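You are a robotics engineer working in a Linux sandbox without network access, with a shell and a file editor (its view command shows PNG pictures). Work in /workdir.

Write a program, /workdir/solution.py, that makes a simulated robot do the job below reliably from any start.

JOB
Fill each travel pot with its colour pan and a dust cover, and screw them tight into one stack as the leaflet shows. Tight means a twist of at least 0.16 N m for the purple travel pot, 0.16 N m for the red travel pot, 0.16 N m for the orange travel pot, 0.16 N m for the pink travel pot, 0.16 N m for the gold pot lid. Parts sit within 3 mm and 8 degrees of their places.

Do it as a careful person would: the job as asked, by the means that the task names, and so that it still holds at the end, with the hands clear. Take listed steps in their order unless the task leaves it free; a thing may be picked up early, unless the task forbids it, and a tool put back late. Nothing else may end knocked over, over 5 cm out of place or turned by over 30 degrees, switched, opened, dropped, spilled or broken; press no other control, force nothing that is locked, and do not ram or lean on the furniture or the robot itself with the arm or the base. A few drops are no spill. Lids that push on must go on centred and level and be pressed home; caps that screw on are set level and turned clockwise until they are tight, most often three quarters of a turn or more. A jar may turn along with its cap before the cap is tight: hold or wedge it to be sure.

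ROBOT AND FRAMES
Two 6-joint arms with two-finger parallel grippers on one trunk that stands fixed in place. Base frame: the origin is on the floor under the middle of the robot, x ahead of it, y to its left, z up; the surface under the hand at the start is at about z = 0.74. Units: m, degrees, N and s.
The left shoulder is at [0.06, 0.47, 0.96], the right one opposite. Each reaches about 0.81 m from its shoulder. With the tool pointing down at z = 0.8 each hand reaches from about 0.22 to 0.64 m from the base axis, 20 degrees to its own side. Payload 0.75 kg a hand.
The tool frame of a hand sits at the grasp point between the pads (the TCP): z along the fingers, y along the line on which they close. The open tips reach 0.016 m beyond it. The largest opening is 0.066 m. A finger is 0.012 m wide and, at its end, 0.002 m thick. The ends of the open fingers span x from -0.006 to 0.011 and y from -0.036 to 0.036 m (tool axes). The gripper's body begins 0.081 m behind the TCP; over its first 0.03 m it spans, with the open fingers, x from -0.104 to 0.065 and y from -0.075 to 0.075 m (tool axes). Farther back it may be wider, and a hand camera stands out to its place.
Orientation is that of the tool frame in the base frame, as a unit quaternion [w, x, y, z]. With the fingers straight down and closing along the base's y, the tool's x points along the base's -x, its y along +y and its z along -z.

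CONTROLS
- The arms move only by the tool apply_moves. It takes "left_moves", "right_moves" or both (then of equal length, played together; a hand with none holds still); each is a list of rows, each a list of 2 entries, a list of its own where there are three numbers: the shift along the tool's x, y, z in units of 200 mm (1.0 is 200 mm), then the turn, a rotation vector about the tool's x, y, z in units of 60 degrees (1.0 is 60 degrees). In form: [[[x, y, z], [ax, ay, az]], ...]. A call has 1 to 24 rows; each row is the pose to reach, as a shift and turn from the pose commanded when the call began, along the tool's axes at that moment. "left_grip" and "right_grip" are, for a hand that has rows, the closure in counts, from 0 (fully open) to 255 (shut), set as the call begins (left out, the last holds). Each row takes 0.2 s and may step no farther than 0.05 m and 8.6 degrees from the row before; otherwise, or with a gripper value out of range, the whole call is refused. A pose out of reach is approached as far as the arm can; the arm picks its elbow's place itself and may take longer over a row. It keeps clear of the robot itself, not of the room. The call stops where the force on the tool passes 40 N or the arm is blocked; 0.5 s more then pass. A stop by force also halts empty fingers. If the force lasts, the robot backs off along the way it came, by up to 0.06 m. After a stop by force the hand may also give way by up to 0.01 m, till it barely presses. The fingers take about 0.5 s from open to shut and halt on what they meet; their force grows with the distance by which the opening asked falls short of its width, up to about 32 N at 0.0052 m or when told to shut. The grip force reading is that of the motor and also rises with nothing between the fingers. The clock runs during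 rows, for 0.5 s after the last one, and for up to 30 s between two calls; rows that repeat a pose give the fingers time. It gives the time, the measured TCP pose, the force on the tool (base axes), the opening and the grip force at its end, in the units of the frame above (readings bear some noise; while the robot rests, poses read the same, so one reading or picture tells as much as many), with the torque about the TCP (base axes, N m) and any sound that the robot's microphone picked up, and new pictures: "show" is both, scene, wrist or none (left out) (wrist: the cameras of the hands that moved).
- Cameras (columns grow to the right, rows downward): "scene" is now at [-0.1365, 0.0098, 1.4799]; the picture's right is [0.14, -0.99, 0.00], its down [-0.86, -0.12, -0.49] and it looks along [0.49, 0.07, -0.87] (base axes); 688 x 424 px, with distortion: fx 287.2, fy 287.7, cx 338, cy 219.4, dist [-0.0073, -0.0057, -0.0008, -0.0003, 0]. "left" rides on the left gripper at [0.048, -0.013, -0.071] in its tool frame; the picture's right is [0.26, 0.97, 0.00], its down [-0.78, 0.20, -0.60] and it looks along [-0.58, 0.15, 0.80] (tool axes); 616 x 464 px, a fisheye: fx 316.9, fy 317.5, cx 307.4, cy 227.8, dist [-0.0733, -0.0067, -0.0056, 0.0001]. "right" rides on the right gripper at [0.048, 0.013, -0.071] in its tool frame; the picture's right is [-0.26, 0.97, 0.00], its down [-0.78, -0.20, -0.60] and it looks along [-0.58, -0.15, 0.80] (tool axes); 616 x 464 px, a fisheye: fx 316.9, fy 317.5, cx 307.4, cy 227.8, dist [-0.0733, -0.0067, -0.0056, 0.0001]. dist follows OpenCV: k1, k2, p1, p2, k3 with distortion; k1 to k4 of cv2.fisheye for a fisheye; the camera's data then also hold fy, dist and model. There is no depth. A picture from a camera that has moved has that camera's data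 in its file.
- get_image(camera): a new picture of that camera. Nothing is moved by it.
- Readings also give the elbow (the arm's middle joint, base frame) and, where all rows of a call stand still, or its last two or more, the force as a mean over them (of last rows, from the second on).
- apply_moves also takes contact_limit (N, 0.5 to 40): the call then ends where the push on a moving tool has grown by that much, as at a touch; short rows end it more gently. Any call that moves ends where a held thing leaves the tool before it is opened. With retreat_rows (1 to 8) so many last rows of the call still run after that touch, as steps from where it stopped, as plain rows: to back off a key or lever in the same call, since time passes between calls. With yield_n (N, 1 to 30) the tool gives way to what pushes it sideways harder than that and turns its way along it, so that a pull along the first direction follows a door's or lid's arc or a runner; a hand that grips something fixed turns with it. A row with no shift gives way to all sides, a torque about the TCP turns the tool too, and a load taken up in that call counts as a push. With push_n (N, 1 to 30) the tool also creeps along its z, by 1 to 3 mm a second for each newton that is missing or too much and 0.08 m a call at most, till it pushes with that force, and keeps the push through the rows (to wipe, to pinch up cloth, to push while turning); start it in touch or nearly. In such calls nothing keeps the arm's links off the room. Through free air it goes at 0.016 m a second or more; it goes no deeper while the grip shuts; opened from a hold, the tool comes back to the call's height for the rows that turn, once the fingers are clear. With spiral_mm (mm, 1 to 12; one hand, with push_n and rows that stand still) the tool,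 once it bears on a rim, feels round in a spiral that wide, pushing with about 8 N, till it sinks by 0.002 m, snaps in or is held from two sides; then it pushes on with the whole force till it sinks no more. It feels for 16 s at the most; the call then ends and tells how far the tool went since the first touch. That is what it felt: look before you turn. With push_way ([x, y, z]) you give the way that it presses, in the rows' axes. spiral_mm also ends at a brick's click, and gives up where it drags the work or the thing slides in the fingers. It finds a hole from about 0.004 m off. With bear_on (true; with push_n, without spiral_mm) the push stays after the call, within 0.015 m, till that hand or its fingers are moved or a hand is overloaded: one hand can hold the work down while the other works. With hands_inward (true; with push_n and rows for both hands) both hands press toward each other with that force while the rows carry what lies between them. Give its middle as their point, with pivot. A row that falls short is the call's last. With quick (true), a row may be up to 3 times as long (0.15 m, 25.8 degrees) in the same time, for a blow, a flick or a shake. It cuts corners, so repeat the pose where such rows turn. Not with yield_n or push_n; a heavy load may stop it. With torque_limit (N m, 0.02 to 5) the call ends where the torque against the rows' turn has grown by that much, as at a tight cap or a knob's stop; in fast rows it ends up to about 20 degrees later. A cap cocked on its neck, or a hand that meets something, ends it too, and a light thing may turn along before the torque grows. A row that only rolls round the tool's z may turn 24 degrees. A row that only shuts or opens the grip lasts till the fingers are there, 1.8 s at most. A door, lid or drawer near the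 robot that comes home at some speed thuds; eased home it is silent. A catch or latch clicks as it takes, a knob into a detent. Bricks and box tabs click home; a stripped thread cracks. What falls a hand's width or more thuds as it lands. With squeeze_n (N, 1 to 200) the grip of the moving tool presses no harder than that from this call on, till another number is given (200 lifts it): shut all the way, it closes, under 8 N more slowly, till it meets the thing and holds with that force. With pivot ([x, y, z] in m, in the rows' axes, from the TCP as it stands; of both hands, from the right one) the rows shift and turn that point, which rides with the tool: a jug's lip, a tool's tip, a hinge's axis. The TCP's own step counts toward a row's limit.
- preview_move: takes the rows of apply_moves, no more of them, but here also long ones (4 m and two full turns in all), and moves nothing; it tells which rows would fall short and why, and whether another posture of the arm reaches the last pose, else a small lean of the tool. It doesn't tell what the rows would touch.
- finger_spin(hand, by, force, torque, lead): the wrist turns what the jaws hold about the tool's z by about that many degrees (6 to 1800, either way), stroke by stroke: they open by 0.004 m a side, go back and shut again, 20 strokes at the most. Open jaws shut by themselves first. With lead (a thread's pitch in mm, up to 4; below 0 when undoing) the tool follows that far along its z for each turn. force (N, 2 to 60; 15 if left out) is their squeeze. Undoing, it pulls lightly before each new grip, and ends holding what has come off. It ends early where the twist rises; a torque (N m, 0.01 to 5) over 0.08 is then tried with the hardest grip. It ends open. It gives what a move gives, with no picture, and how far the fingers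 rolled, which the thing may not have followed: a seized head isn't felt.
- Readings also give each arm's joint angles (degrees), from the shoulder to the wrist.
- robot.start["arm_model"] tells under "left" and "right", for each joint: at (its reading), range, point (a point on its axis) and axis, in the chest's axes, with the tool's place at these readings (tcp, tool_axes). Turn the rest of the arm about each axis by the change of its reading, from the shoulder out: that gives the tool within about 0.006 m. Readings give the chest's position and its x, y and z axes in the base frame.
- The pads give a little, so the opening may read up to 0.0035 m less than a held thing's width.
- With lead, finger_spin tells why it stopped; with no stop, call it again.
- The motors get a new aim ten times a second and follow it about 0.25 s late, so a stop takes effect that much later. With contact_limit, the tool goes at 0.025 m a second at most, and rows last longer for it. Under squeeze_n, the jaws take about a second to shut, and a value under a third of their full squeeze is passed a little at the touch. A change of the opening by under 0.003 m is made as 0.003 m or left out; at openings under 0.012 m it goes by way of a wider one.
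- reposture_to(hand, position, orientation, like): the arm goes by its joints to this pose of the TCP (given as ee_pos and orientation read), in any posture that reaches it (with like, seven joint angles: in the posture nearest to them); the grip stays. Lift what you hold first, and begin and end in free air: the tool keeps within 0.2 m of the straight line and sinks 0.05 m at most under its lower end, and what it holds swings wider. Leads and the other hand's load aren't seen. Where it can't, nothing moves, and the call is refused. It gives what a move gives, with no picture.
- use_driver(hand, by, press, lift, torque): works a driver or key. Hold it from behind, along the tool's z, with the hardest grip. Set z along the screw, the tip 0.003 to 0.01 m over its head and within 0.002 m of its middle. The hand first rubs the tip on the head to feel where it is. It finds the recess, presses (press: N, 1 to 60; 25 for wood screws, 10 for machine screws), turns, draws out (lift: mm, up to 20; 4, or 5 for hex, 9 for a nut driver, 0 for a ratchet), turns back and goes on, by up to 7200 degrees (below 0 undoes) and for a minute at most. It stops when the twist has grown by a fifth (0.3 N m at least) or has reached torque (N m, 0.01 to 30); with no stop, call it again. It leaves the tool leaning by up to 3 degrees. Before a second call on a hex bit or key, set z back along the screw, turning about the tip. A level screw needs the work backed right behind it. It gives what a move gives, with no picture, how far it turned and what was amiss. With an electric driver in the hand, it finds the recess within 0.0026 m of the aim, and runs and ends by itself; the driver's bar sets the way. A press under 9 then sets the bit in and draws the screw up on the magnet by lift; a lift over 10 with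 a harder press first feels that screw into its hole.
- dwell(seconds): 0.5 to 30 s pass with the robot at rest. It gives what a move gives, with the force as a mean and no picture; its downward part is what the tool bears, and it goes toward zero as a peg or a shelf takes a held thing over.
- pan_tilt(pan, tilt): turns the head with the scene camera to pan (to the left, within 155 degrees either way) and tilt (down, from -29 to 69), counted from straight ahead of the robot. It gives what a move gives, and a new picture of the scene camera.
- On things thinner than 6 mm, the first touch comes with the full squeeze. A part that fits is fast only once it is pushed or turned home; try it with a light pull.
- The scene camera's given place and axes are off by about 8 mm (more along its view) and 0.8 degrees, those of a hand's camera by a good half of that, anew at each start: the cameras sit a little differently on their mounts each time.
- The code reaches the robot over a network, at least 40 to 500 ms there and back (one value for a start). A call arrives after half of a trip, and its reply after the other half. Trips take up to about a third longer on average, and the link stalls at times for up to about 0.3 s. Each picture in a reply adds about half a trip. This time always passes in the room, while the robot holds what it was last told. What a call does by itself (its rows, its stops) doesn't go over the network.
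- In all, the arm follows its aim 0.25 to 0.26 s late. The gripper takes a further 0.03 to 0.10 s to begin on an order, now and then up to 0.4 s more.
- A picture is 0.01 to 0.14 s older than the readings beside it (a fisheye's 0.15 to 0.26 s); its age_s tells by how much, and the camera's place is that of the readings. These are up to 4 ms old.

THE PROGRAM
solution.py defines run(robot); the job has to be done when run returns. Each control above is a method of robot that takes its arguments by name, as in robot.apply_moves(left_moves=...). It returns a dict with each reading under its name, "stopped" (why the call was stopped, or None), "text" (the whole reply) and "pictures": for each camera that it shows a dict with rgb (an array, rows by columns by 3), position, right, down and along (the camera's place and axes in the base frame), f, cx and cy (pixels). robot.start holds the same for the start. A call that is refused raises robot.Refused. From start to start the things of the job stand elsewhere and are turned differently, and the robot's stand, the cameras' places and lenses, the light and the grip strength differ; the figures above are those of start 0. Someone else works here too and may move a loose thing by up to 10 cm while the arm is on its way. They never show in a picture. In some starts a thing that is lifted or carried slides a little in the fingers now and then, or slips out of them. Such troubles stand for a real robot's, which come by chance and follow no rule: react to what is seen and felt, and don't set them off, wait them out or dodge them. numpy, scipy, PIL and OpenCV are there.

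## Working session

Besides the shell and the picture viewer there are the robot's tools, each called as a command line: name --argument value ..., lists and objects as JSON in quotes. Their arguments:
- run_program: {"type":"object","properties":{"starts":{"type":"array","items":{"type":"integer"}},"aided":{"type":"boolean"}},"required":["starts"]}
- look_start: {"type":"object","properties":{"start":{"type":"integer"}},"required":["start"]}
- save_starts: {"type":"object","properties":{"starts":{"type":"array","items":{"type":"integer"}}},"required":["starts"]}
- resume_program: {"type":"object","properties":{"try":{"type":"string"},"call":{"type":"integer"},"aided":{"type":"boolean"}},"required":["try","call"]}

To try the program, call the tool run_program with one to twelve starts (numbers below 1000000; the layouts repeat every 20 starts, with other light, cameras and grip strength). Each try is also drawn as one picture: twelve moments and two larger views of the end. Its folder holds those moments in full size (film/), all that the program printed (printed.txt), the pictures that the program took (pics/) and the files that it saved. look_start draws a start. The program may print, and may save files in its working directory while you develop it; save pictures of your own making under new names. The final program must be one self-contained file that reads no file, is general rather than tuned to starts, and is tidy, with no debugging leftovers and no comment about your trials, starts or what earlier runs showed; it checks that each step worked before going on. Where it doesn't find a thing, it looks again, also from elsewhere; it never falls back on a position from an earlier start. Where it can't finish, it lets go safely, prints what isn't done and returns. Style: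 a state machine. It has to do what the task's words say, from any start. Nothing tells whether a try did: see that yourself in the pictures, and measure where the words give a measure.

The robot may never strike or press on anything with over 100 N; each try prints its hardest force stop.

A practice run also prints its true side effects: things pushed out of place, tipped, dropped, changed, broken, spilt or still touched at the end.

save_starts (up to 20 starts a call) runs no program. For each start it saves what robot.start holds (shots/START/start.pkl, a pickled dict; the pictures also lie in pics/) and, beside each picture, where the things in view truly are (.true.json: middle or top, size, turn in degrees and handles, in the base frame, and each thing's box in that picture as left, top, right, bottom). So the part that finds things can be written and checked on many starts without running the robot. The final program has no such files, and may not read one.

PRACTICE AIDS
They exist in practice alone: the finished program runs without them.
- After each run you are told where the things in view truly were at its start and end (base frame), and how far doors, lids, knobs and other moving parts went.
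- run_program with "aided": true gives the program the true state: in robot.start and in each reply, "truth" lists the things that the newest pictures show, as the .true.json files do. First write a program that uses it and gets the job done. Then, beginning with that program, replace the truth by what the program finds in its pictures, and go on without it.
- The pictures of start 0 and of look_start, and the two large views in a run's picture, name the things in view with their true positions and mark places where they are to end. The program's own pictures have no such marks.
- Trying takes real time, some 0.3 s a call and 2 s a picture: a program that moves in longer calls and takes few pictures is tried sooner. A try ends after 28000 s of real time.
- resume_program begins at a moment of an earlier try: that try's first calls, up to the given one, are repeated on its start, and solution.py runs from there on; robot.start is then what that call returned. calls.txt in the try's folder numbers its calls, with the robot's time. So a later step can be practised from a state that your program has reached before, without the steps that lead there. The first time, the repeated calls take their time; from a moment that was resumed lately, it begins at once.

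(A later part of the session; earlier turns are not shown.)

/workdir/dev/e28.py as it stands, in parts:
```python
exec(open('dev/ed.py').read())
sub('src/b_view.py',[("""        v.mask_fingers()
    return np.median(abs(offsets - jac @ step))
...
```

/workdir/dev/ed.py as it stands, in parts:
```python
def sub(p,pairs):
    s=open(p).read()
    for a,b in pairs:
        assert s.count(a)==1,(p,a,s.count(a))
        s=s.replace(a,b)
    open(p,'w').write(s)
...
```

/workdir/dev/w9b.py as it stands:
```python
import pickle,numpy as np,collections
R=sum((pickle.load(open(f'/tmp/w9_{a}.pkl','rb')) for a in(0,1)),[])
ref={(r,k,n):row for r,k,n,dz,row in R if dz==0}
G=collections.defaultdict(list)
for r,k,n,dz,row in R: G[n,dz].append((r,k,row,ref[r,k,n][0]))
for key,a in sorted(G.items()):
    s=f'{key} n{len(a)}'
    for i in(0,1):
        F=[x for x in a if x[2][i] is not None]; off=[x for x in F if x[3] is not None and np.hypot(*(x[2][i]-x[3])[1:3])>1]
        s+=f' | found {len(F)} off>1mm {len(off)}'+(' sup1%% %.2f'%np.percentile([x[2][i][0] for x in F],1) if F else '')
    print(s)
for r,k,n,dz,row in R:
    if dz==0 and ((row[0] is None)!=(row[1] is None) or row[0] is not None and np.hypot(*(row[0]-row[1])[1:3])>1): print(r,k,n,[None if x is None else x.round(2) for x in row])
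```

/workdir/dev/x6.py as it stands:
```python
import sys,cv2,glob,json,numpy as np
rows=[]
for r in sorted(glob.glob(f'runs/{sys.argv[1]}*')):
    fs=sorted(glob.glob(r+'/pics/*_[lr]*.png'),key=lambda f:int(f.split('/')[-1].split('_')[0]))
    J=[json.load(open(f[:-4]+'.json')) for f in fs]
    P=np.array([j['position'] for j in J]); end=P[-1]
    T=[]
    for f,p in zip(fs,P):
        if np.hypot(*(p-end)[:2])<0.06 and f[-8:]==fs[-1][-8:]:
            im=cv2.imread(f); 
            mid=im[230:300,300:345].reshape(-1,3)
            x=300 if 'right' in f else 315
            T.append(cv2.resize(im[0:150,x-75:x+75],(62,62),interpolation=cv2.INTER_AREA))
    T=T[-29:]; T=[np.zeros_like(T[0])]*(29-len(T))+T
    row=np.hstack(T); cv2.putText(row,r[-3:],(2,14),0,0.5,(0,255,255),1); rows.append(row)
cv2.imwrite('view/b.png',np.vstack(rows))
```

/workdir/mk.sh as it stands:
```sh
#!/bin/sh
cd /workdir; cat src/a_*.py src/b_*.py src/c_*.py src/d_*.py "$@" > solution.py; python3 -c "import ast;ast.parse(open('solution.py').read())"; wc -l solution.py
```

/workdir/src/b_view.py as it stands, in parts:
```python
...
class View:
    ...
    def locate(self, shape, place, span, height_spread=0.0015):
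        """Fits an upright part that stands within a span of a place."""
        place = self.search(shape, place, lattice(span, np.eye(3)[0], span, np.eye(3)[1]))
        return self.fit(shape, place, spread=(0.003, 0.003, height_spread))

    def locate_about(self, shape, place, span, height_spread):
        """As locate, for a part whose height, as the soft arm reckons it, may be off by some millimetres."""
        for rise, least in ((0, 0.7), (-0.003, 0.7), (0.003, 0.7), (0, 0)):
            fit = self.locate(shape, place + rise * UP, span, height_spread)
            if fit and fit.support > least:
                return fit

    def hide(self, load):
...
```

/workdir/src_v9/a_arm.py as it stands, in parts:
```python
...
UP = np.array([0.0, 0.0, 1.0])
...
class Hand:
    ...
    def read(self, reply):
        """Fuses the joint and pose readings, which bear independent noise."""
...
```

```bash
cd /workdir && cat > /tmp/e11.py <<'E'
exec(open('dev/ed.py').read())
sub('src/b_view.py',[('''        """As locate, for a part whose height, as the soft arm reckons it, may be off by some millimetres."""
        for rise, least in ((0, 0.7), (-0.003, 0.7), (0.003, 0.7), (0, 0)):
            fit = self.locate(shape, place + rise * UP, span, height_spread)
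            if fit and fit.support > least:
                return fit
''','''        """As locate, but also a little higher or lower, as the soft arm may reckon it, if that fits clearly better."""
        fits = {rise: self.locate(shape, place + rise * UP, span, height_spread) for rise in (0, -0.003, 0.003)}
        return fits[max(fits, key=lambda rise: fits[rise].support - 0.2 * bool(rise) if fits[rise] else -1)]
''')])
E
python3 /tmp/e11.py
(python3 dev/w10.py 0 runs/04[4568]* runs/03[5-8]* > /tmp/a0.txt 2>&1 & python3 dev/w10.py 1 runs/04[4568]* runs/03[5-8]* > /tmp/a1.txt 2>&1; wait); cat /tmp/a0.txt /tmp/a1.txt | cut -c1-700
```

```text
045_start435/ 84 orange pot [(0.01, [4.4, -0.8, 0.0]), (0.01, [4.4, -0.8, 0.0])]
046_start450/ 23 black pot [(0.05, [-6.7, 4.5, -0.1]), (0.05, [-6.7, 4.5, -0.1])]
046_start454/ 18 purple pan [(0.0, [3.2, 0.0, 0.0]), (0.0, [3.2, 0.0, 0.0])]
046_start456/ 21 purple pot [(0.2, [0.6, -6.8, 0.2]), (0.2, [0.6, -6.8, 0.2])]
048_start465/ 30 red pot [(0.05, [7.1, 6.4, 0.0]), (0.05, [7.1, 6.4, 0.0])]
048_start465/ 42 red pot [(0.36, [3.1, -2.8, 0.4]), (0.99, [0.8, -0.4, 3.4])]
036_start405/ 78 black pot [(0.2, [1.5, 2.5, -0.2]), (0.2, [1.5, 2.5, -0.2])]
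037_start414/ 62 lid [(0.68, [-3.4, 7.7, -0.1]), (0.68, [-3.4, 7.7, -0.1])]
037_start416/ 70 lid [(0.6, [-0.5, 1.0, -0.2]), (0.6, [-0.5, 1.0, -0.2])]
037_start418/ 51 cover [(0.06, [1.6, -3.0, 0.2]), (0.06, [1.6, -3.0, 0.2])]
038_start405/ 62 lid [(0.66, [0.3, -1.0, -1.2]), (0.66, [0.3, -1.0, -1.2])]
[(('cover', -0.003), 130), (('cover', 0), 130), (('cover', 0.003), 130), (('lid', -0.003), 32), (('lid', 0), 32), (('lid', 0.003), 32), (('pan', -0.003), 114), (('pan', 0), 114), (('pan', 0.003), 114), (('pot', -0.003), 175), (('pot', 0), 175), (('pot', 0.003), 175)]
[(('lid', -0.003, 0, 'off'), 13), (('lid', -0.003, 1, 'off'), 13), (('lid', 0.003, 0, 'off'), 16), (('lid', 0.003, 1, 'off'), 13), (('pot', -0.003, 0, 'miss'), 37), (('pot', -0.003, 0, 'off'), 1), (('pot', 0.003, 0, 'miss'), 13), (('pot', 0.003, 0, 'off'), 5)]
044_start436/ 59 cover [(0.03, [6.0, -6.1, 0.1]), (0.03, [6.0, -6.1, 0.1])]
046_start459/ 18 purple pot [(0.04, [-1.7, -2.8, 0.3]), (0.04, [-1.7, -2.8, 0.3])]
046_start459/ 92 lid [(0.63, [0.7, 0.4, -0.8]), (0.63, [0.7, 0.4, -0.8])]
048_start464/ 42 orange pot [(0.47, [-4.1, -1.6, -0.2]), (0.83, [-2.2, 1.0, -2.0])]
048_start834897/ 98 lid [(0.66, [-3.2, 0.9, -2.3]), (0.66, [-3.2, 0.9, -2.3])]
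[(('cover', -0.003), 103), (('cover', 0), 103), (('cover', 0.003), 103), (('lid', -0.003), 33), (('lid', 0), 33), (('lid', 0.003), 33), (('pan', -0.003), 103), (('pan', 0), 103), (('pan', 0.003), 103), (('pot', -0.003), 184), (('pot', 0), 184), (('pot', 0.003), 184)]
[(('lid', -0.003, 0, 'off'), 11), (('lid', -0.003, 1, 'off'), 8), (('lid', 0.003, 0, 'off'), 24), (('lid', 0.003, 1, 'off'), 17), (('pot', -0.003, 0, 'miss'), 59), (('pot', 0.003, 0, 'miss'), 28), (('pot', 0.003, 0, 'off'), 4)]
```

```bash
cd /workdir && python3 dev/w9b.py > /tmp/w9_old.txt; (timeout 560 python3 dev/w9.py 0 runs/04[4568]* runs/03[78]* > /tmp/b0.txt 2>&1 & timeout 560 python3 dev/w9.py 1 runs/04[4568]* runs/03[78]* > /tmp/b1.txt 2>&1; wait); cat /tmp/b0.txt /tmp/b1.txt | tail; echo OLD; cat /tmp/w9_old.txt | cut -c1-200; echo NEW; python3 dev/w9b.py | cut -c1-200
```

```text
OLD
('fill', -0.003) n184 | found 184 off>1mm 6 sup1% 0.68 | found 184 off>1mm 8 sup1% 0.73
('fill', 0) n184 | found 184 off>1mm 0 sup1% 0.73 | found 184 off>1mm 0 sup1% 0.74
('fill', 0.003) n184 | found 181 off>1mm 0 sup1% 0.66 | found 184 off>1mm 0 sup1% 0.77
('inspect', -0.003) n276 | found 274 off>1mm 2 sup1% 0.68 | found 276 off>1mm 5 sup1% 0.72
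('inspect', 0) n276 | found 276 off>1mm 0 sup1% 0.77 | found 276 off>1mm 0 sup1% 0.77
('inspect', 0.003) n276 | found 270 off>1mm 0 sup1% 0.76 | found 275 off>1mm 0 sup1% 0.78
('inspectlid', -0.003) n23 | found 23 off>1mm 8 sup1% 0.81 | found 23 off>1mm 8 sup1% 0.81
('inspectlid', 0) n23 | found 23 off>1mm 0 sup1% 0.76 | found 23 off>1mm 0 sup1% 0.76
('inspectlid', 0.003) n23 | found 20 off>1mm 11 sup1% 0.55 | found 22 off>1mm 6 sup1% 0.72
('off', -0.003) n92 | found 1 off>1mm 0 sup1% 0.53 | found 1 off>1mm 0 sup1% 0.53
('off', 0) n92 | found 0 off>1mm 0 | found 0 off>1mm 0
('off', 0.003) n92 | found 0 off>1mm 0 | found 0 off>1mm 0
('review', -0.003) n31 | found 28 off>1mm 0 sup1% 0.92 | found 28 off>1mm 0 sup1% 0.92
('review', 0) n31 | found 28 off>1mm 0 sup1% 0.86 | found 28 off>1mm 0 sup1% 0.86
('review', 0.003) n31 | found 28 off>1mm 0 sup1% 0.89 | found 28 off>1mm 0 sup1% 0.89
('reviewon', -0.003) n23 | found 3 off>1mm 0 sup1% 0.83 | found 3 off>1mm 0 sup1% 0.83
('reviewon', 0) n23 | found 3 off>1mm 0 sup1% 0.85 | found 3 off>1mm 0 sup1% 0.85
('reviewon', 0.003) n23 | found 3 off>1mm 0 sup1% 0.54 | found 4 off>1mm 0 sup1% 0.55
('set_on', -0.003) n130 | found 130 off>1mm 1 sup1% 0.69 | found 130 off>1mm 1 sup1% 0.72
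('set_on', 0) n130 | found 130 off>1mm 0 sup1% 0.75 | found 130 off>1mm 0 sup1% 0.75
('set_on', 0.003) n130 | found 128 off>1mm 0 sup1% 0.73 | found 130 off>1mm 0 sup1% 0.74
('try_thread', -0.003) n9 | found 5 off>1mm 0 sup1% 0.83 | found 5 off>1mm 0 sup1% 0.83
('try_thread', 0) n9 | found 5 off>1mm 0 sup1% 0.82 | found 5 off>1mm 0 sup1% 0.82
('try_thread', 0.003) n9 | found 5 off>1mm 0 sup1% 0.86 | found 5 off>1mm 0 sup1% 0.86
NEW
('fill', -0.003) n320 | found 319 off>1mm 20 sup1% 0.59 | found 320 off>1mm 16 sup1% 0.72
('fill', 0) n320 | found 320 off>1mm 0 sup1% 0.72 | found 320 off>1mm 0 sup1% 0.74
('fill', 0.003) n320 | found 312 off>1mm 1 sup1% 0.59 | found 320 off>1mm 0 sup1% 0.74
('inspect', -0.003) n480 | found 478 off>1mm 17 sup1% 0.60 | found 480 off>1mm 15 sup1% 0.73
('inspect', 0) n480 | found 480 off>1mm 0 sup1% 0.77 | found 480 off>1mm 0 sup1% 0.77
('inspect', 0.003) n480 | found 459 off>1mm 1 sup1% 0.63 | found 476 off>1mm 0 sup1% 0.77
('inspectlid', -0.003) n40 | found 40 off>1mm 15 sup1% 0.80 | found 40 off>1mm 15 sup1% 0.80
('inspectlid', 0) n40 | found 40 off>1mm 0 sup1% 0.76 | found 40 off>1mm 0 sup1% 0.76
('inspectlid', 0.003) n40 | found 37 off>1mm 16 sup1% 0.60 | found 39 off>1mm 9 sup1% 0.72
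('off', -0.003) n160 | found 1 off>1mm 0 sup1% 0.53 | found 1 off>1mm 0 sup1% 0.53
('off', 0) n160 | found 0 off>1mm 0 | found 0 off>1mm 0
('off', 0.003) n160 | found 0 off>1mm 0 | found 0 off>1mm 0
('review', -0.003) n24 | found 23 off>1mm 1 sup1% 0.64 | found 23 off>1mm 2 sup1% 0.88
('review', 0) n24 | found 23 off>1mm 0 sup1% 0.64 | found 22 off>1mm 0 sup1% 0.79
('review', 0.003) n24 | found 22 off>1mm 0 sup1% 0.59 | found 22 off>1mm 0 sup1% 0.59
('reviewon', -0.003) n13 | found 1 off>1mm 0 sup1% 0.91 | found 1 off>1mm 0 sup1% 0.91
('reviewon', 0) n13 | found 1 off>1mm 0 sup1% 0.89 | found 1 off>1mm 0 sup1% 0.89
('reviewon', 0.003) n13 | found 1 off>1mm 0 sup1% 0.54 | found 2 off>1mm 0 sup1% 0.55
('set_on', -0.003) n210 | found 209 off>1mm 0 sup1% 0.72 | found 210 off>1mm 0 sup1% 0.73
('set_on', 0) n210 | found 210 off>1mm 0 sup1% 0.74 | found 210 off>1mm 0 sup1% 0.74
('set_on', 0.003) n210 | found 206 off>1mm 1 sup1% 0.72 | found 210 off>1mm 0 sup1% 0.73
('try_thread', -0.003) n17 | found 9 off>1mm 0 sup1% 0.83 | found 9 off>1mm 0 sup1% 0.83
('try_thread', 0) n17 | found 9 off>1mm 0 sup1% 0.82 | found 9 off>1mm 0 sup1% 0.82
('try_thread', 0.003) n17 | found 9 off>1mm 0 sup1% 0.86 | found 9 off>1mm 0 sup1% 0.86
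048_start834897/ 34 review [array([ 0.6 ,  2.77, -4.79,  4.19]), None]
```

```bash
cd /workdir && ./mk.sh && rm -rf src_v10 && cp -r src src_v10 && cp solution.py solution_v10.py && md5sum solution.py && python3 -m pyflakes solution.py 2>&1 | head; grep -n -i -E 'truth|open\(|pickle|imwrite|start [0-9]' solution.py
```

```text
1484 solution.py
f5358fd092f4e03a8687d656c7fdf60d  solution.py
python3.13: No module named pyflakes
```

run_program --starts '[766444,209272,692960,455828,283025,739779,696029,726981,673042,663280,926404,944039]'

```text
start 766444: the program ran to its end; ended at 979 s after 481 calls; force stops 0; side effects: none; picture: runs/049_start766444/film.png
truly, at the start (base frame, m): black balm pot middle [0.491, -0.159, 0.756], turned 6.0 degrees; purple colour pan middle [0.356, -0.276, 0.745], turned 111.0 degrees; dust cover middle [0.471, -0.064, 0.745], turned -139.0 degrees; red colour pan middle [0.342, 0.077, 0.745], turned 115.0 degrees; dust cover middle [0.371, -0.071, 0.745], turned 166.0 degrees; orange colour pan middle [0.401, 0.166, 0.745], turned 105.0 degrees; dust cover middle [0.561, -0.126, 0.745], turned 149.0 degrees; pink colour pan middle [0.304, -0.15, 0.745], turned -99.0 degrees; dust cover middle [0.376, -0.175, 0.745], turned 67.0 degrees; purple travel pot middle [0.319, 0.189, 0.756], turned 2.0 degrees; red travel pot middle [0.471, 0.088, 0.756], turned -134.0 degrees; orange travel pot middle [0.579, 0.012, 0.756], turned 72.0 degrees; pink travel pot middle [0.583, 0.133, 0.756], turned 144.0 degrees; gold pot lid middle [0.504, 0.183, 0.746], turned -8.0 degrees; micellar water bottle middle [0.328, -0.37, 0.791], turned -90.0 degrees; white bottle cap middle [0.398, -0.37, 0.749], turned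 -90.0 degrees
truly, at the end (base frame, m): black balm pot middle [0.369, -0.056, 0.756], turned -104.0 degrees; purple travel pot middle [0.369, -0.056, 0.781], turned 140.0 degrees; red travel pot middle [0.369, -0.056, 0.806], turned 56.0 degrees; orange travel pot middle [0.369, -0.056, 0.831], turned 0.0 degrees; pink travel pot middle [0.369, -0.056, 0.857], turned 15.0 degrees; gold pot lid middle [0.369, -0.056, 0.872], turned -162.0 degrees; micellar water bottle middle [0.328, -0.37, 0.791], turned -90.0 degrees; white bottle cap middle [0.398, -0.37, 0.749], turned -90.0 degrees; cotton pad jar middle [0.478, -0.365, 0.773], turned -90.0 degrees; bamboo caddy middle [0.428, -0.525, 0.756], turned -90.0 degrees; toss basket middle [0.508, 0.485, 0.768], turned -90.0 degrees; pink lip cream middle [0.463, 0.605, 0.773], turned -98.0 degrees; bamboo jar lid middle [0.568, -0.36, 0.747], turned -90.0 degrees; brown lip cream middle [0.538, 0.605, 0.789], turned -83.0 degrees; purple lip cream middle [0.463, 0.67, 0.773], turned -88.0 degrees; face brush middle [0.623, -0.46, 0.787], turned -90.0 degrees
The stack is filled and tight.

start 209272: the program ran to its end; ended at 1068 s after 460 calls; force stops 0; side effects: none; picture: runs/049_start209272/film.png
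truly, at the start (base frame, m): black balm pot middle [0.391, -0.157, 0.756], turned 6.0 degrees; purple colour pan middle [0.532, -0.006, 0.745], turned 137.0 degrees; dust cover middle [0.353, 0.181, 0.745], turned -87.0 degrees; red colour pan middle [0.392, 0.083, 0.745], turned 68.0 degrees; dust cover middle [0.587, -0.098, 0.745], turned -171.0 degrees; orange colour pan middle [0.29, -0.079, 0.745], turned 167.0 degrees; dust cover middle [0.523, -0.11, 0.745], turned -81.0 degrees; pink colour pan middle [0.312, 0.09, 0.745], turned -36.0 degrees; dust cover middle [0.384, -0.068, 0.745], turned 23.0 degrees; purple travel pot middle [0.559, 0.233, 0.756], turned 59.0 degrees; red travel pot middle [0.467, 0.082, 0.756], turned -125.0 degrees; orange travel pot middle [0.424, 0.231, 0.756], turned -162.0 degrees; pink travel pot middle [0.3, 0.268, 0.756], turned -179.0 degrees; gold pot lid middle [0.418, 0.345, 0.746], turned 141.0 degrees; micellar water bottle middle [0.328, -0.27, 0.791], turned -90.0 degrees; white bottle cap middle [0.398, -0.27, 0.749], turned -90.0 degrees
truly, at the end (base frame, m): black balm pot middle [0.346, 0.177, 0.756], turned 51.0 degrees; purple travel pot middle [0.346, 0.177, 0.781], turned -36.0 degrees; red travel pot middle [0.346, 0.177, 0.806], turned 166.0 degrees; orange travel pot middle [0.346, 0.177, 0.831], turned 108.0 degrees; pink travel pot middle [0.346, 0.177, 0.857], turned 111.0 degrees; gold pot lid middle [0.346, 0.177, 0.872], turned 70.0 degrees; micellar water bottle middle [0.328, -0.27, 0.791], turned -90.0 degrees; white bottle cap middle [0.398, -0.27, 0.749], turned -90.0 degrees; bamboo caddy middle [0.428, -0.425, 0.756], turned -90.0 degrees; cotton pad jar middle [0.478, -0.265, 0.773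], turned -90.0 degrees; toss basket middle [0.508, 0.585, 0.768], turned -90.0 degrees; bamboo jar lid middle [0.568, -0.26, 0.747], turned -90.0 degrees; face brush middle [0.623, -0.36, 0.787], turned -90.0 degrees; pink lip cream middle [0.463, 0.705, 0.773], turned -98.0 degrees
Trouble after 0 of 13 steps: the purple pot has slid in the fingers
The stack is filled and tight.

start 692960: the program ran to its end; ended at 1153 s after 501 calls; force stops 0; side effects: none; picture: runs/049_start692960/film.png
truly, at the start (base frame, m): black balm pot middle [0.536, -0.113, 0.756], turned 122.0 degrees; purple colour pan middle [0.371, -0.239, 0.745], turned 27.0 degrees; dust cover middle [0.278, -0.207, 0.745], turned 70.0 degrees; red colour pan middle [0.516, 0.042, 0.745], turned 69.0 degrees; dust cover middle [0.503, -0.248, 0.745], turned -5.0 degrees; orange colour pan middle [0.329, -0.125, 0.745], turned -118.0 degrees; dust cover middle [0.435, -0.111, 0.745], turned -30.0 degrees; pink colour pan middle [0.427, 0.035, 0.745], turned -9.0 degrees; dust cover middle [0.403, 0.196, 0.745], turned 149.0 degrees; purple travel pot middle [0.486, 0.112, 0.756], turned -14.0 degrees; red travel pot middle [0.312, 0.094, 0.756], turned -107.0 degrees; orange travel pot middle [0.31, 0.181, 0.756], turned -164.0 degrees; pink travel pot middle [0.586, 0.163, 0.756], turned -74.0 degrees; gold pot lid middle [0.336, -0.047, 0.746], turned -76.0 degrees; micellar water bottle middle [0.328, -0.37, 0.791], turned -90.0 degrees; white bottle cap middle [0.398, -0.37, 0.749], turned -90.0 degrees
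truly, at the end (base frame, m): black balm pot middle [0.455, -0.13, 0.756], turned -153.0 degrees; dust cover middle [0.456, -0.129, 0.867], turned 44.0 degrees; purple travel pot middle [0.455, -0.13, 0.781], turned -15.0 degrees; red travel pot middle [0.455, -0.13, 0.806], turned 34.0 degrees; orange travel pot middle [0.455, -0.13, 0.831], turned 7.0 degrees; pink travel pot middle [0.455, -0.13, 0.857], turned 136.0 degrees; gold pot lid middle [0.455, -0.13, 0.872], turned -177.0 degrees; micellar water bottle middle [0.328, -0.37, 0.791], turned -90.0 degrees; white bottle cap middle [0.398, -0.37, 0.749], turned -90.0 degrees; cotton pad jar middle [0.478, -0.365, 0.773], turned -90.0 degrees; bamboo caddy middle [0.428, -0.525, 0.756], turned -90.0 degrees; toss basket middle [0.508, 0.485, 0.768], turned -90.0 degrees; pink lip cream middle [0.463, 0.605, 0.773], turned -98.0 degrees; bamboo jar lid middle [0.568, -0.36, 0.747], turned -90.0 degrees; brown lip cream middle [0.538, 0.605, 0.789], turned -83.0 degrees; purple lip cream middle [0.463, 0.67, 0.773], turned -88.0 degrees
The stack is filled and tight.

start 455828: the program ran to its end; ended at 982 s after 466 calls; force stops 0; side effects: none; picture: runs/049_start455828/film.png
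truly, at the start (base frame, m): black balm pot middle [0.41, -0.053, 0.756], turned 32.0 degrees; purple colour pan middle [0.423, -0.148, 0.745], turned 53.0 degrees; dust cover middle [0.547, -0.154, 0.745], turned 95.0 degrees; red colour pan middle [0.289, -0.237, 0.745], turned 3.0 degrees; dust cover middle [0.451, -0.262, 0.745], turned -98.0 degrees; orange colour pan middle [0.307, -0.036, 0.745], turned -106.0 degrees; dust cover middle [0.379, -0.283, 0.745], turned 93.0 degrees; pink colour pan middle [0.486, -0.073, 0.745], turned 67.0 degrees; dust cover middle [0.411, 0.044, 0.745], turned 12.0 degrees; purple travel pot middle [0.285, -0.123, 0.756], turned 97.0 degrees; red travel pot middle [0.576, 0.11, 0.756], turned 10.0 degrees; orange travel pot middle [0.453, 0.149, 0.756], turned -143.0 degrees; pink travel pot middle [0.573, -0.042, 0.756], turned -89.0 degrees; gold pot lid middle [0.3, 0.084, 0.746], turned 117.0 degrees; cotton pad jar middle [0.478, -0.365, 0.773], turned -90.0 degrees; micellar water bottle middle [0.328, -0.37, 0.791], turned -90.0 degrees
truly, at the end (base frame, m): black balm pot middle [0.386, -0.076, 0.756], turned -96.0 degrees; purple travel pot middle [0.386, -0.076, 0.781], turned -67.0 degrees; red travel pot middle [0.386, -0.076, 0.806], turned 170.0 degrees; orange travel pot middle [0.386, -0.076, 0.831], turned 26.0 degrees; pink travel pot middle [0.386, -0.076, 0.857], turned 137.0 degrees; gold pot lid middle [0.386, -0.076, 0.872], turned -6.0 degrees; micellar water bottle middle [0.328, -0.37, 0.791], turned -90.0 degrees; white bottle cap middle [0.398, -0.37, 0.749], turned -90.0 degrees; cotton pad jar middle [0.478, -0.365, 0.773], turned -90.0 degrees; bamboo caddy middle [0.428, -0.525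, 0.756], turned -90.0 degrees; toss basket middle [0.508, 0.485, 0.768], turned -90.0 degrees; bamboo jar lid middle [0.568, -0.36, 0.747], turned -90.0 degrees; face brush middle [0.623, -0.46, 0.787], turned -90.0 degrees
Trouble after 0 of 13 steps: the purple pan is not where it was
The stack is filled and tight.

start 283025: the program ran to its end; ended at 881 s after 462 calls; force stops 0; side effects: none; picture: runs/049_start283025/film.png
truly, at the start (base frame, m): black balm pot middle [0.514, -0.066, 0.756], turned 19.0 degrees; purple colour pan middle [0.609, -0.292, 0.745], turned -166.0 degrees; dust cover middle [0.357, -0.004, 0.745], turned 12.0 degrees; red colour pan middle [0.406, -0.253, 0.745], turned 143.0 degrees; dust cover middle [0.498, -0.287, 0.745], turned 130.0 degrees; orange colour pan middle [0.327, -0.347, 0.745], turned -113.0 degrees; dust cover middle [0.628, -0.136, 0.745], turned 68.0 degrees; pink colour pan middle [0.487, -0.215, 0.745], turned -109.0 degrees; dust cover middle [0.338, -0.098, 0.745], turned -47.0 degrees; purple travel pot middle [0.332, 0.064, 0.756], turned -98.0 degrees; red travel pot middle [0.53, 0.096, 0.756], turned -75.0 degrees; orange travel pot middle [0.415, -0.166, 0.756], turned -21.0 degrees; pink travel pot middle [0.573, 0.02, 0.756], turned 2.0 degrees; gold pot lid middle [0.433, 0.062, 0.746], turned 93.0 degrees; micellar water bottle middle [0.378, -0.47, 0.791], turned -90.0 degrees; white bottle cap middle [0.448, -0.47, 0.749], turned -90.0 degrees
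truly, at the end (base frame, m): black balm pot middle [0.441, -0.09, 0.756], turned -144.0 degrees; purple travel pot middle [0.441, -0.09, 0.781], turned 48.0 degrees; red travel pot middle [0.441, -0.09, 0.806], turned 106.0 degrees; orange travel pot middle [0.441, -0.09, 0.831], turned -123.0 degrees; pink travel pot middle [0.441, -0.09, 0.857], turned -142.0 degrees; gold pot lid middle [0.441, -0.09, 0.872], turned -33.0 degrees; micellar water bottle middle [0.378, -0.47, 0.791], turned -90.0 degrees; white bottle cap middle [0.448, -0.47, 0.749], turned -90.0 degrees; pink lip cream middle [0.513, 0.505, 0.773], turned -98.0 degrees; cotton pad jar middle [0.528, -0.465, 0.773], turned -90.0 degrees; toss basket middle [0.558, 0.385, 0.768], turned -90.0 degrees; purple lip cream middle [0.513, 0.57, 0.773], turned -88.0 degrees; brown lip cream middle [0.588, 0.505, 0.789], turned -83.0 degrees; bamboo caddy middle [0.478, -0.625, 0.756], turned -90.0 degrees; orange lip cream middle [0.588, 0.57, 0.789], turned -93.0 degrees
The stack is filled and tight.

start 739779: the program ran to its end; ended at 1007 s after 510 calls; force stops 0; side effects: none; picture: runs/049_start739779/film.png
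truly, at the start (base frame, m): black balm pot middle [0.385, -0.016, 0.756], turned -95.0 degrees; purple colour pan middle [0.321, 0.055, 0.745], turned 16.0 degrees; dust cover middle [0.635, -0.059, 0.745], turned 176.0 degrees; red colour pan middle [0.402, -0.121, 0.745], turned 168.0 degrees; dust cover middle [0.561, -0.124, 0.745], turned -171.0 degrees; orange colour pan middle [0.489, -0.151, 0.745], turned 76.0 degrees; dust cover middle [0.488, -0.282, 0.745], turned 161.0 degrees; pink colour pan middle [0.51, 0.029, 0.745], turned 168.0 degrees; dust cover middle [0.407, -0.233, 0.745], turned -45.0 degrees; purple travel pot middle [0.586, 0.036, 0.756], turned 0.0 degrees; red travel pot middle [0.351, 0.156, 0.756], turned -41.0 degrees; orange travel pot middle [0.628, 0.12, 0.756], turned 37.0 degrees; pink travel pot middle [0.536, 0.155, 0.756], turned 37.0 degrees; gold pot lid middle [0.415, 0.064, 0.746], turned 34.0 degrees; micellar water bottle middle [0.378, -0.37, 0.791], turned -90.0 degrees; white bottle cap middle [0.448, -0.37, 0.749], turned -90.0 degrees
truly, at the end (base frame, m): black balm pot middle [0.377, -0.03, 0.756], turned 45.0 degrees; purple travel pot middle [0.377, -0.03, 0.781], turned 85.0 degrees; red travel pot middle [0.377, -0.03, 0.806], turned 29.0 degrees; orange travel pot middle [0.377, -0.03, 0.831], turned -44.0 degrees; pink travel pot middle [0.377, -0.03, 0.857], turned -61.0 degrees; gold pot lid middle [0.377, -0.03, 0.872], turned 23.0 degrees; micellar water bottle middle [0.378, -0.37, 0.791], turned -90.0 degrees; white bottle cap middle [0.448, -0.37, 0.749], turned -90.0 degrees; cotton pad jar middle [0.528, -0.365, 0.773], turned -90.0 degrees; bamboo caddy middle [0.478, -0.525, 0.756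], turned -90.0 degrees; toss basket middle [0.558, 0.485, 0.768], turned -90.0 degrees
The stack is filled and tight.

start 696029: the program ran to its end; ended at 1196 s after 590 calls; force stops 0; side effects: none; picture: runs/049_start696029/film.png
truly, at the start (base frame, m): black balm pot middle [0.5, 0.074, 0.756], turned 18.0 degrees; purple colour pan middle [0.728, -0.323, 0.745], turned 169.0 degrees; dust cover middle [0.641, -0.14, 0.745], turned -56.0 degrees; red colour pan middle [0.4, -0.201, 0.745], turned 164.0 degrees; dust cover middle [0.416, -0.033, 0.745], turned -137.0 degrees; orange colour pan middle [0.663, -0.278, 0.745], turned -22.0 degrees; dust cover middle [0.595, -0.035, 0.745], turned -179.0 degrees; pink colour pan middle [0.531, -0.281, 0.745], turned -162.0 degrees; dust cover middle [0.644, 0.076, 0.745], turned 165.0 degrees; purple travel pot middle [0.532, 0.183, 0.756], turned 133.0 degrees; red travel pot middle [0.562, -0.114, 0.756], turned 146.0 degrees; orange travel pot middle [0.467, -0.12, 0.756], turned 111.0 degrees; pink travel pot middle [0.403, 0.074, 0.756], turned -153.0 degrees; gold pot lid middle [0.375, -0.107, 0.746], turned 86.0 degrees; micellar water bottle middle [0.428, -0.42, 0.791], turned -90.0 degrees; white bottle cap middle [0.498, -0.42, 0.749], turned -90.0 degrees
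truly, at the end (base frame, m): black balm pot middle [0.378, -0.168, 0.756], turned -71.0 degrees; purple travel pot middle [0.378, -0.168, 0.781], turned -38.0 degrees; red travel pot middle [0.378, -0.168, 0.806], turned 22.0 degrees; orange travel pot middle [0.378, -0.168, 0.831], turned -24.0 degrees; pink travel pot middle [0.378, -0.168, 0.857], turned 56.0 degrees; gold pot lid middle [0.378, -0.168, 0.872], turned -35.0 degrees; micellar water bottle middle [0.428, -0.42, 0.791], turned -90.0 degrees; white bottle cap middle [0.498, -0.42, 0.749], turned -90.0 degrees; cotton pad jar middle [0.578, -0.415, 0.773], turned -90.0 degrees; pink lip cream middle [0.563, 0.555, 0.773], turned -98.0 degrees; toss basket middle [0.608, 0.435, 0.768], turned -90.0 degrees; bamboo caddy middle [0.528, -0.575, 0.756], turned -90.0 degrees
Trouble after 7 of 13 steps: stopped in row 10 (right hand): the held thing left the tool; the commanded pose is now the measured one
The stack is filled and tight.

start 726981: the program ran to its end; ended at 918 s after 460 calls; force stops 0; side effects: none; picture: runs/049_start726981/film.png
truly, at the start (base frame, m): black balm pot middle [0.333, -0.113, 0.756], turned 122.0 degrees; purple colour pan middle [0.607, 0.036, 0.745], turned -15.0 degrees; dust cover middle [0.66, -0.095, 0.745], turned 35.0 degrees; red colour pan middle [0.345, 0.083, 0.745], turned -162.0 degrees; dust cover middle [0.568, -0.051, 0.745], turned -90.0 degrees; orange colour pan middle [0.552, -0.131, 0.745], turned -5.0 degrees; dust cover middle [0.376, -0.342, 0.745], turned -83.0 degrees; pink colour pan middle [0.454, -0.28, 0.745], turned 142.0 degrees; dust cover middle [0.344, -0.257, 0.745], turned 16.0 degrees;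 purple travel pot middle [0.475, -0.154, 0.756], turned -106.0 degrees; red travel pot middle [0.359, 0.001, 0.756], turned 175.0 degrees; orange travel pot middle [0.63, -0.19, 0.756], turned -85.0 degrees; pink travel pot middle [0.447, 0.068, 0.756], turned 173.0 degrees; gold pot lid middle [0.449, -0.073, 0.746], turned -124.0 degrees; micellar water bottle middle [0.378, -0.47, 0.791], turned -90.0 degrees; white bottle cap middle [0.448, -0.47, 0.749], turned -90.0 degrees
truly, at the end (base frame, m): black balm pot middle [0.338, -0.141, 0.756], turned 85.0 degrees; pink colour pan middle [0.337, -0.14, 0.856], turned 164.0 degrees; purple travel pot middle [0.338, -0.141, 0.781], turned -159.0 degrees; red travel pot middle [0.338, -0.141, 0.806], turned 115.0 degrees; orange travel pot middle [0.338, -0.141, 0.831], turned -111.0 degrees; pink travel pot middle [0.338, -0.141, 0.857], turned 111.0 degrees; gold pot lid middle [0.338, -0.141, 0.872], turned -156.0 degrees; micellar water bottle middle [0.378, -0.47, 0.791], turned -90.0 degrees; white bottle cap middle [0.448, -0.47, 0.749], turned -90.0 degrees; pink lip cream middle [0.513, 0.505, 0.773], turned -98.0 degrees; cotton pad jar middle [0.528, -0.465, 0.773], turned -90.0 degrees; toss basket middle [0.558, 0.385, 0.768], turned -90.0 degrees; purple lip cream middle [0.513, 0.57, 0.773], turned -88.0 degrees; brown lip cream middle [0.588, 0.505, 0.789], turned -83.0 degrees; bamboo caddy middle [0.478, -0.625, 0.756], turned -90.0 degrees; orange lip cream middle [0.588, 0.57, 0.789], turned -93.0 degrees
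The stack is filled and tight.

start 673042: the program ran to its end; ended at 1109 s after 531 calls; force stops 0; side effects: none; picture: runs/049_start673042/film.png
truly, at the start (base frame, m): black balm pot middle [0.527, -0.206, 0.756], turned 162.0 degrees; purple colour pan middle [0.48, 0.056, 0.745], turned 74.0 degrees; dust cover middle [0.416, 0.056, 0.745], turned 34.0 degrees; red colour pan middle [0.304, 0.079, 0.745], turned 124.0 degrees; dust cover middle [0.571, -0.033, 0.745], turned -93.0 degrees; orange colour pan middle [0.363, -0.186, 0.745], turned 141.0 degrees; dust cover middle [0.364, -0.264, 0.745], turned -1.0 degrees; pink colour pan middle [0.48, -0.081, 0.745], turned 73.0 degrees; dust cover middle [0.486, -0.012, 0.745], turned 145.0 degrees; purple travel pot middle [0.346, -0.089, 0.756], turned -2.0 degrees; red travel pot middle [0.471, 0.219, 0.756], turned -118.0 degrees; orange travel pot middle [0.568, 0.17, 0.756], turned -58.0 degrees; pink travel pot middle [0.37, 0.207, 0.756], turned 70.0 degrees; gold pot lid middle [0.462, 0.132, 0.746], turned -130.0 degrees; micellar water bottle middle [0.328, -0.32, 0.791], turned -90.0 degrees; white bottle cap middle [0.398, -0.32, 0.749], turned -90.0 degrees
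truly, at the end (base frame, m): black balm pot middle [0.335, 0.199, 0.756], turned 160.0 degrees; purple travel pot middle [0.335, 0.199, 0.781], turned -104.0 degrees; red travel pot middle [0.335, 0.199, 0.806], turned 104.0 degrees; orange travel pot middle [0.335, 0.199, 0.831], turned 168.0 degrees; pink travel pot middle [0.335, 0.199, 0.857], turned -40.0 degrees; gold pot lid middle [0.335, 0.199, 0.872], turned 118.0 degrees; micellar water bottle middle [0.328, -0.32, 0.791], turned -90.0 degrees; white bottle cap middle [0.398, -0.32, 0.749], turned -90.0 degrees; bamboo caddy middle [0.428, -0.475, 0.756], turned -90.0 degrees; cotton pad jar middle [0.478, -0.315, 0.773], turned -90.0 degrees; toss basket middle [0.508, 0.535, 0.768], turned -90.0 degrees; pink lip cream middle [0.463, 0.655, 0.773], turned -98.0 degrees; bamboo jar lid middle [0.568, -0.31, 0.747], turned -90.0 degrees; face brush middle [0.623, -0.41, 0.787], turned -90.0 degrees
Trouble after 0 of 13 steps: the pink pot is not where it was
The stack is filled and tight.

start 663280: the program ran to its end; ended at 1332 s after 555 calls; force stops 0; side effects: none; picture: runs/049_start663280/film.png
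truly, at the start (base frame, m): black balm pot middle [0.536, -0.113, 0.756], turned 122.0 degrees; purple colour pan middle [0.371, -0.239, 0.745], turned 27.0 degrees; dust cover middle [0.278, -0.208, 0.745], turned 70.0 degrees; red colour pan middle [0.516, 0.042, 0.745], turned 69.0 degrees; dust cover middle [0.503, -0.248, 0.745], turned -5.0 degrees; orange colour pan middle [0.329, -0.125, 0.745], turned -118.0 degrees; dust cover middle [0.435, -0.111, 0.745], turned -30.0 degrees; pink colour pan middle [0.427, 0.035, 0.745], turned -9.0 degrees; dust cover middle [0.403, 0.196, 0.745], turned 148.0 degrees; purple travel pot middle [0.486, 0.112, 0.756], turned -15.0 degrees; red travel pot middle [0.312, 0.094, 0.756], turned -107.0 degrees; orange travel pot middle [0.31, 0.181, 0.756], turned -164.0 degrees; pink travel pot middle [0.586, 0.163, 0.756], turned -74.0 degrees; gold pot lid middle [0.336, -0.047, 0.746], turned -76.0 degrees; micellar water bottle middle [0.328, -0.37, 0.791], turned -90.0 degrees; cotton pad jar middle [0.478, -0.365, 0.773], turned -90.0 degrees
truly, at the end (base frame, m): black balm pot middle [0.443, -0.133, 0.756], turned -170.0 degrees; dust cover middle [0.443, -0.132, 0.867], turned 39.0 degrees; purple travel pot middle [0.443, -0.133, 0.781], turned -31.0 degrees; red travel pot middle [0.443, -0.133, 0.806], turned -20.0 degrees; orange travel pot middle [0.443, -0.133, 0.831], turned -48.0 degrees; pink travel pot middle [0.443, -0.133, 0.857], turned 122.0 degrees; gold pot lid middle [0.443, -0.133, 0.872], turned 175.0 degrees; micellar water bottle middle [0.328, -0.37, 0.791], turned -90.0 degrees; white bottle cap middle [0.398, -0.37, 0.749], turned -90.0 degrees; cotton pad jar middle [0.478,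 -0.365, 0.773], turned -90.0 degrees; bamboo caddy middle [0.428, -0.525, 0.756], turned -90.0 degrees; toss basket middle [0.508, 0.485, 0.768], turned -90.0 degrees; pink lip cream middle [0.463, 0.605, 0.773], turned -98.0 degrees; bamboo jar lid middle [0.568, -0.36, 0.747], turned -90.0 degrees; purple lip cream middle [0.463, 0.67, 0.773], turned -88.0 degrees; face brush middle [0.623, -0.46, 0.787], turned -90.0 degrees
Trouble after 0 of 13 steps: no proper hold
The stack is filled and tight.

start 926404: the program ran to its end; ended at 1064 s after 525 calls; force stops 0; side effects: none; picture: runs/049_start926404/film.png
truly, at the start (base frame, m): black balm pot middle [0.491, -0.159, 0.756], turned 6.0 degrees; purple colour pan middle [0.356, -0.276, 0.745], turned 111.0 degrees; dust cover middle [0.471, -0.064, 0.745], turned -139.0 degrees; red colour pan middle [0.342, 0.077, 0.745], turned 115.0 degrees; dust cover middle [0.371, -0.071, 0.745], turned 166.0 degrees; orange colour pan middle [0.4, 0.166, 0.745], turned 105.0 degrees; dust cover middle [0.561, -0.126, 0.745], turned 149.0 degrees; pink colour pan middle [0.304, -0.149, 0.745], turned -99.0 degrees; dust cover middle [0.376, -0.175, 0.745], turned 67.0 degrees; purple travel pot middle [0.319, 0.189, 0.756], turned 2.0 degrees; red travel pot middle [0.471, 0.089, 0.756], turned -134.0 degrees; orange travel pot middle [0.579, 0.012, 0.756], turned 72.0 degrees; pink travel pot middle [0.583, 0.133, 0.756], turned 144.0 degrees; gold pot lid middle [0.504, 0.184, 0.746], turned -8.0 degrees; micellar water bottle middle [0.328, -0.37, 0.791], turned -90.0 degrees; white bottle cap middle [0.398, -0.37, 0.749], turned -90.0 degrees
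truly, at the end (base frame, m): black balm pot middle [0.368, -0.05, 0.756], turned 79.0 degrees; purple travel pot middle [0.368, -0.05, 0.781], turned -37.0 degrees; red travel pot middle [0.368, -0.05, 0.806], turned -66.0 degrees; orange travel pot middle [0.368, -0.05, 0.831], turned -169.0 degrees; pink travel pot middle [0.368, -0.05, 0.857], turned -165.0 degrees; gold pot lid middle [0.368, -0.05, 0.872], turned 82.0 degrees; micellar water bottle middle [0.328, -0.37, 0.791], turned -90.0 degrees; white bottle cap middle [0.398, -0.37, 0.749], turned -90.0 degrees; cotton pad jar middle [0.478, -0.365, 0.773], turned -90.0 degrees; bamboo caddy middle [0.428, -0.525, 0.756], turned -90.0 degrees; toss basket middle [0.508, 0.485, 0.768], turned -90.0 degrees; pink lip cream middle [0.463, 0.605, 0.773], turned -98.0 degrees; bamboo jar lid middle [0.568, -0.36, 0.747], turned -90.0 degrees; brown lip cream middle [0.538, 0.605, 0.789], turned -83.0 degrees; purple lip cream middle [0.463, 0.67, 0.773], turned -88.0 degrees; face brush middle [0.623, -0.46, 0.787], turned -90.0 degrees
Trouble after 2 of 13 steps: stopped in row 11 (right hand): the held thing left the tool; the commanded pose is now the measured one
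The stack is filled and tight.

start 944039: the program ran to its end; ended at 1001 s after 504 calls; force stops 0; side effects: none; picture: runs/049_start944039/film.png
truly, at the start (base frame, m): black balm pot middle [0.385, -0.016, 0.756], turned -95.0 degrees; purple colour pan middle [0.321, 0.055, 0.745], turned 16.0 degrees; dust cover middle [0.635, -0.059, 0.745], turned 176.0 degrees; red colour pan middle [0.402, -0.121, 0.745], turned 168.0 degrees; dust cover middle [0.561, -0.124, 0.745], turned -171.0 degrees; orange colour pan middle [0.489, -0.151, 0.745], turned 76.0 degrees; dust cover middle [0.488, -0.282, 0.745], turned 161.0 degrees; pink colour pan middle [0.51, 0.029, 0.745], turned 168.0 degrees; dust cover middle [0.407, -0.233, 0.745], turned -45.0 degrees; purple travel pot middle [0.586, 0.036, 0.756], turned 0.0 degrees; red travel pot middle [0.351, 0.156, 0.756], turned -41.0 degrees; orange travel pot middle [0.628, 0.12, 0.756], turned 37.0 degrees; pink travel pot middle [0.536, 0.155, 0.756], turned 37.0 degrees; gold pot lid middle [0.415, 0.064, 0.746], turned 34.0 degrees; micellar water bottle middle [0.378, -0.37, 0.791], turned -90.0 degrees; white bottle cap middle [0.448, -0.37, 0.749], turned -90.0 degrees
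truly, at the end (base frame, m): black balm pot middle [0.362, -0.027, 0.756], turned -56.0 degrees; purple travel pot middle [0.362, -0.027, 0.781], turned -14.0 degrees; red travel pot middle [0.362, -0.027, 0.806], turned -32.0 degrees; orange travel pot middle [0.362, -0.027, 0.831], turned 158.0 degrees; pink travel pot middle [0.362, -0.027, 0.857], turned 161.0 degrees; gold pot lid middle [0.362, -0.027, 0.872], turned 3.0 degrees; micellar water bottle middle [0.378, -0.37, 0.791], turned -90.0 degrees; white bottle cap middle [0.448, -0.37, 0.749], turned -90.0 degrees; cotton pad jar middle [0.528, -0.365, 0.773], turned -90.0 degrees; bamboo caddy middle [0.478, -0.525, 0.756], turned -90.0 degrees; toss basket middle [0.558, 0.485, 0.768], turned -90.0 degrees
The stack is filled and tight.
```

```bash
cd /workdir && python3 dev/x6.py 049 && ls -d runs/049* && for r in 696029 926404 663280 209272 455828 673042; do echo == $r; cat runs/049_start$r/printed.txt; grep -n -i -E 'left the tool|thud|sound|heard|click|crack' runs/049_start$r/calls.txt | cut -c1-260 | head -8; done; head -c 900 runs/049_start696029/calls.txt
```

```text
runs/049_start209272
runs/049_start283025
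runs/049_start455828
runs/049_start663280
runs/049_start673042
runs/049_start692960
runs/049_start696029
runs/049_start726981
runs/049_start739779
runs/049_start766444
runs/049_start926404
runs/049_start944039
== 696029
Trouble after 7 of 13 steps: stopped in row 10 (right hand): the held thing left the tool; the commanded pose is now the measured one
The stack is filled and tight.
== 926404
Trouble after 2 of 13 steps: stopped in row 11 (right hand): the held thing left the tool; the commanded pose is now the measured one
The stack is filled and tight.
== 663280
Trouble after 0 of 13 steps: no proper hold
The stack is filled and tight.
== 209272
Trouble after 0 of 13 steps: the purple pot has slid in the fingers
The stack is filled and tight.
== 455828
Trouble after 0 of 13 steps: the purple pan is not where it was
The stack is filled and tight.
== 673042
Trouble after 0 of 13 steps: the pink pot is not where it was
The stack is filled and tight.
1 1.8 s reposture_to
2 3.7 s reposture_to
3 6.8 s apply_moves
4 9.3 s apply_moves
5 11.9 s apply_moves
6 16.0 s apply_moves
7 19.7 s apply_moves
8 23.0 s apply_moves
9 25.2 s reposture_to
10 28.3 s apply_moves
11 30.9 s apply_moves
12 33.4 s apply_moves
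13 37.6 s apply_moves
14 41.1 s apply_moves
15 44.4 s apply_moves
16 63.2 s apply_moves
17 65.4 s apply_moves
18 66.5 s apply_moves
19 68.3 s apply_moves
20 70.6 s apply_moves
21 72.8 s apply_moves
22 74.8 s apply_moves
23 76.2 s apply_moves
24 77.1 s apply_moves
25 79.2 s apply_moves
26 84.0 s apply_moves
27 86.2 s apply_moves
28 87.6 s apply_moves
29 89.1 s apply_moves
30 90.7 s apply_moves
31 92.6 s apply_moves
32 96.6 s apply_moves
33 98.8 s apply_moves
34 100.8 s apply_moves
35 101.9 s apply_moves
36 104.0 s apply_moves
37 108.5 s apply_moves
38 112.0 s apply_moves
39 116.5 s apply_moves
40 118.7 s apply_moves
41 120.2 s apply_moves
```

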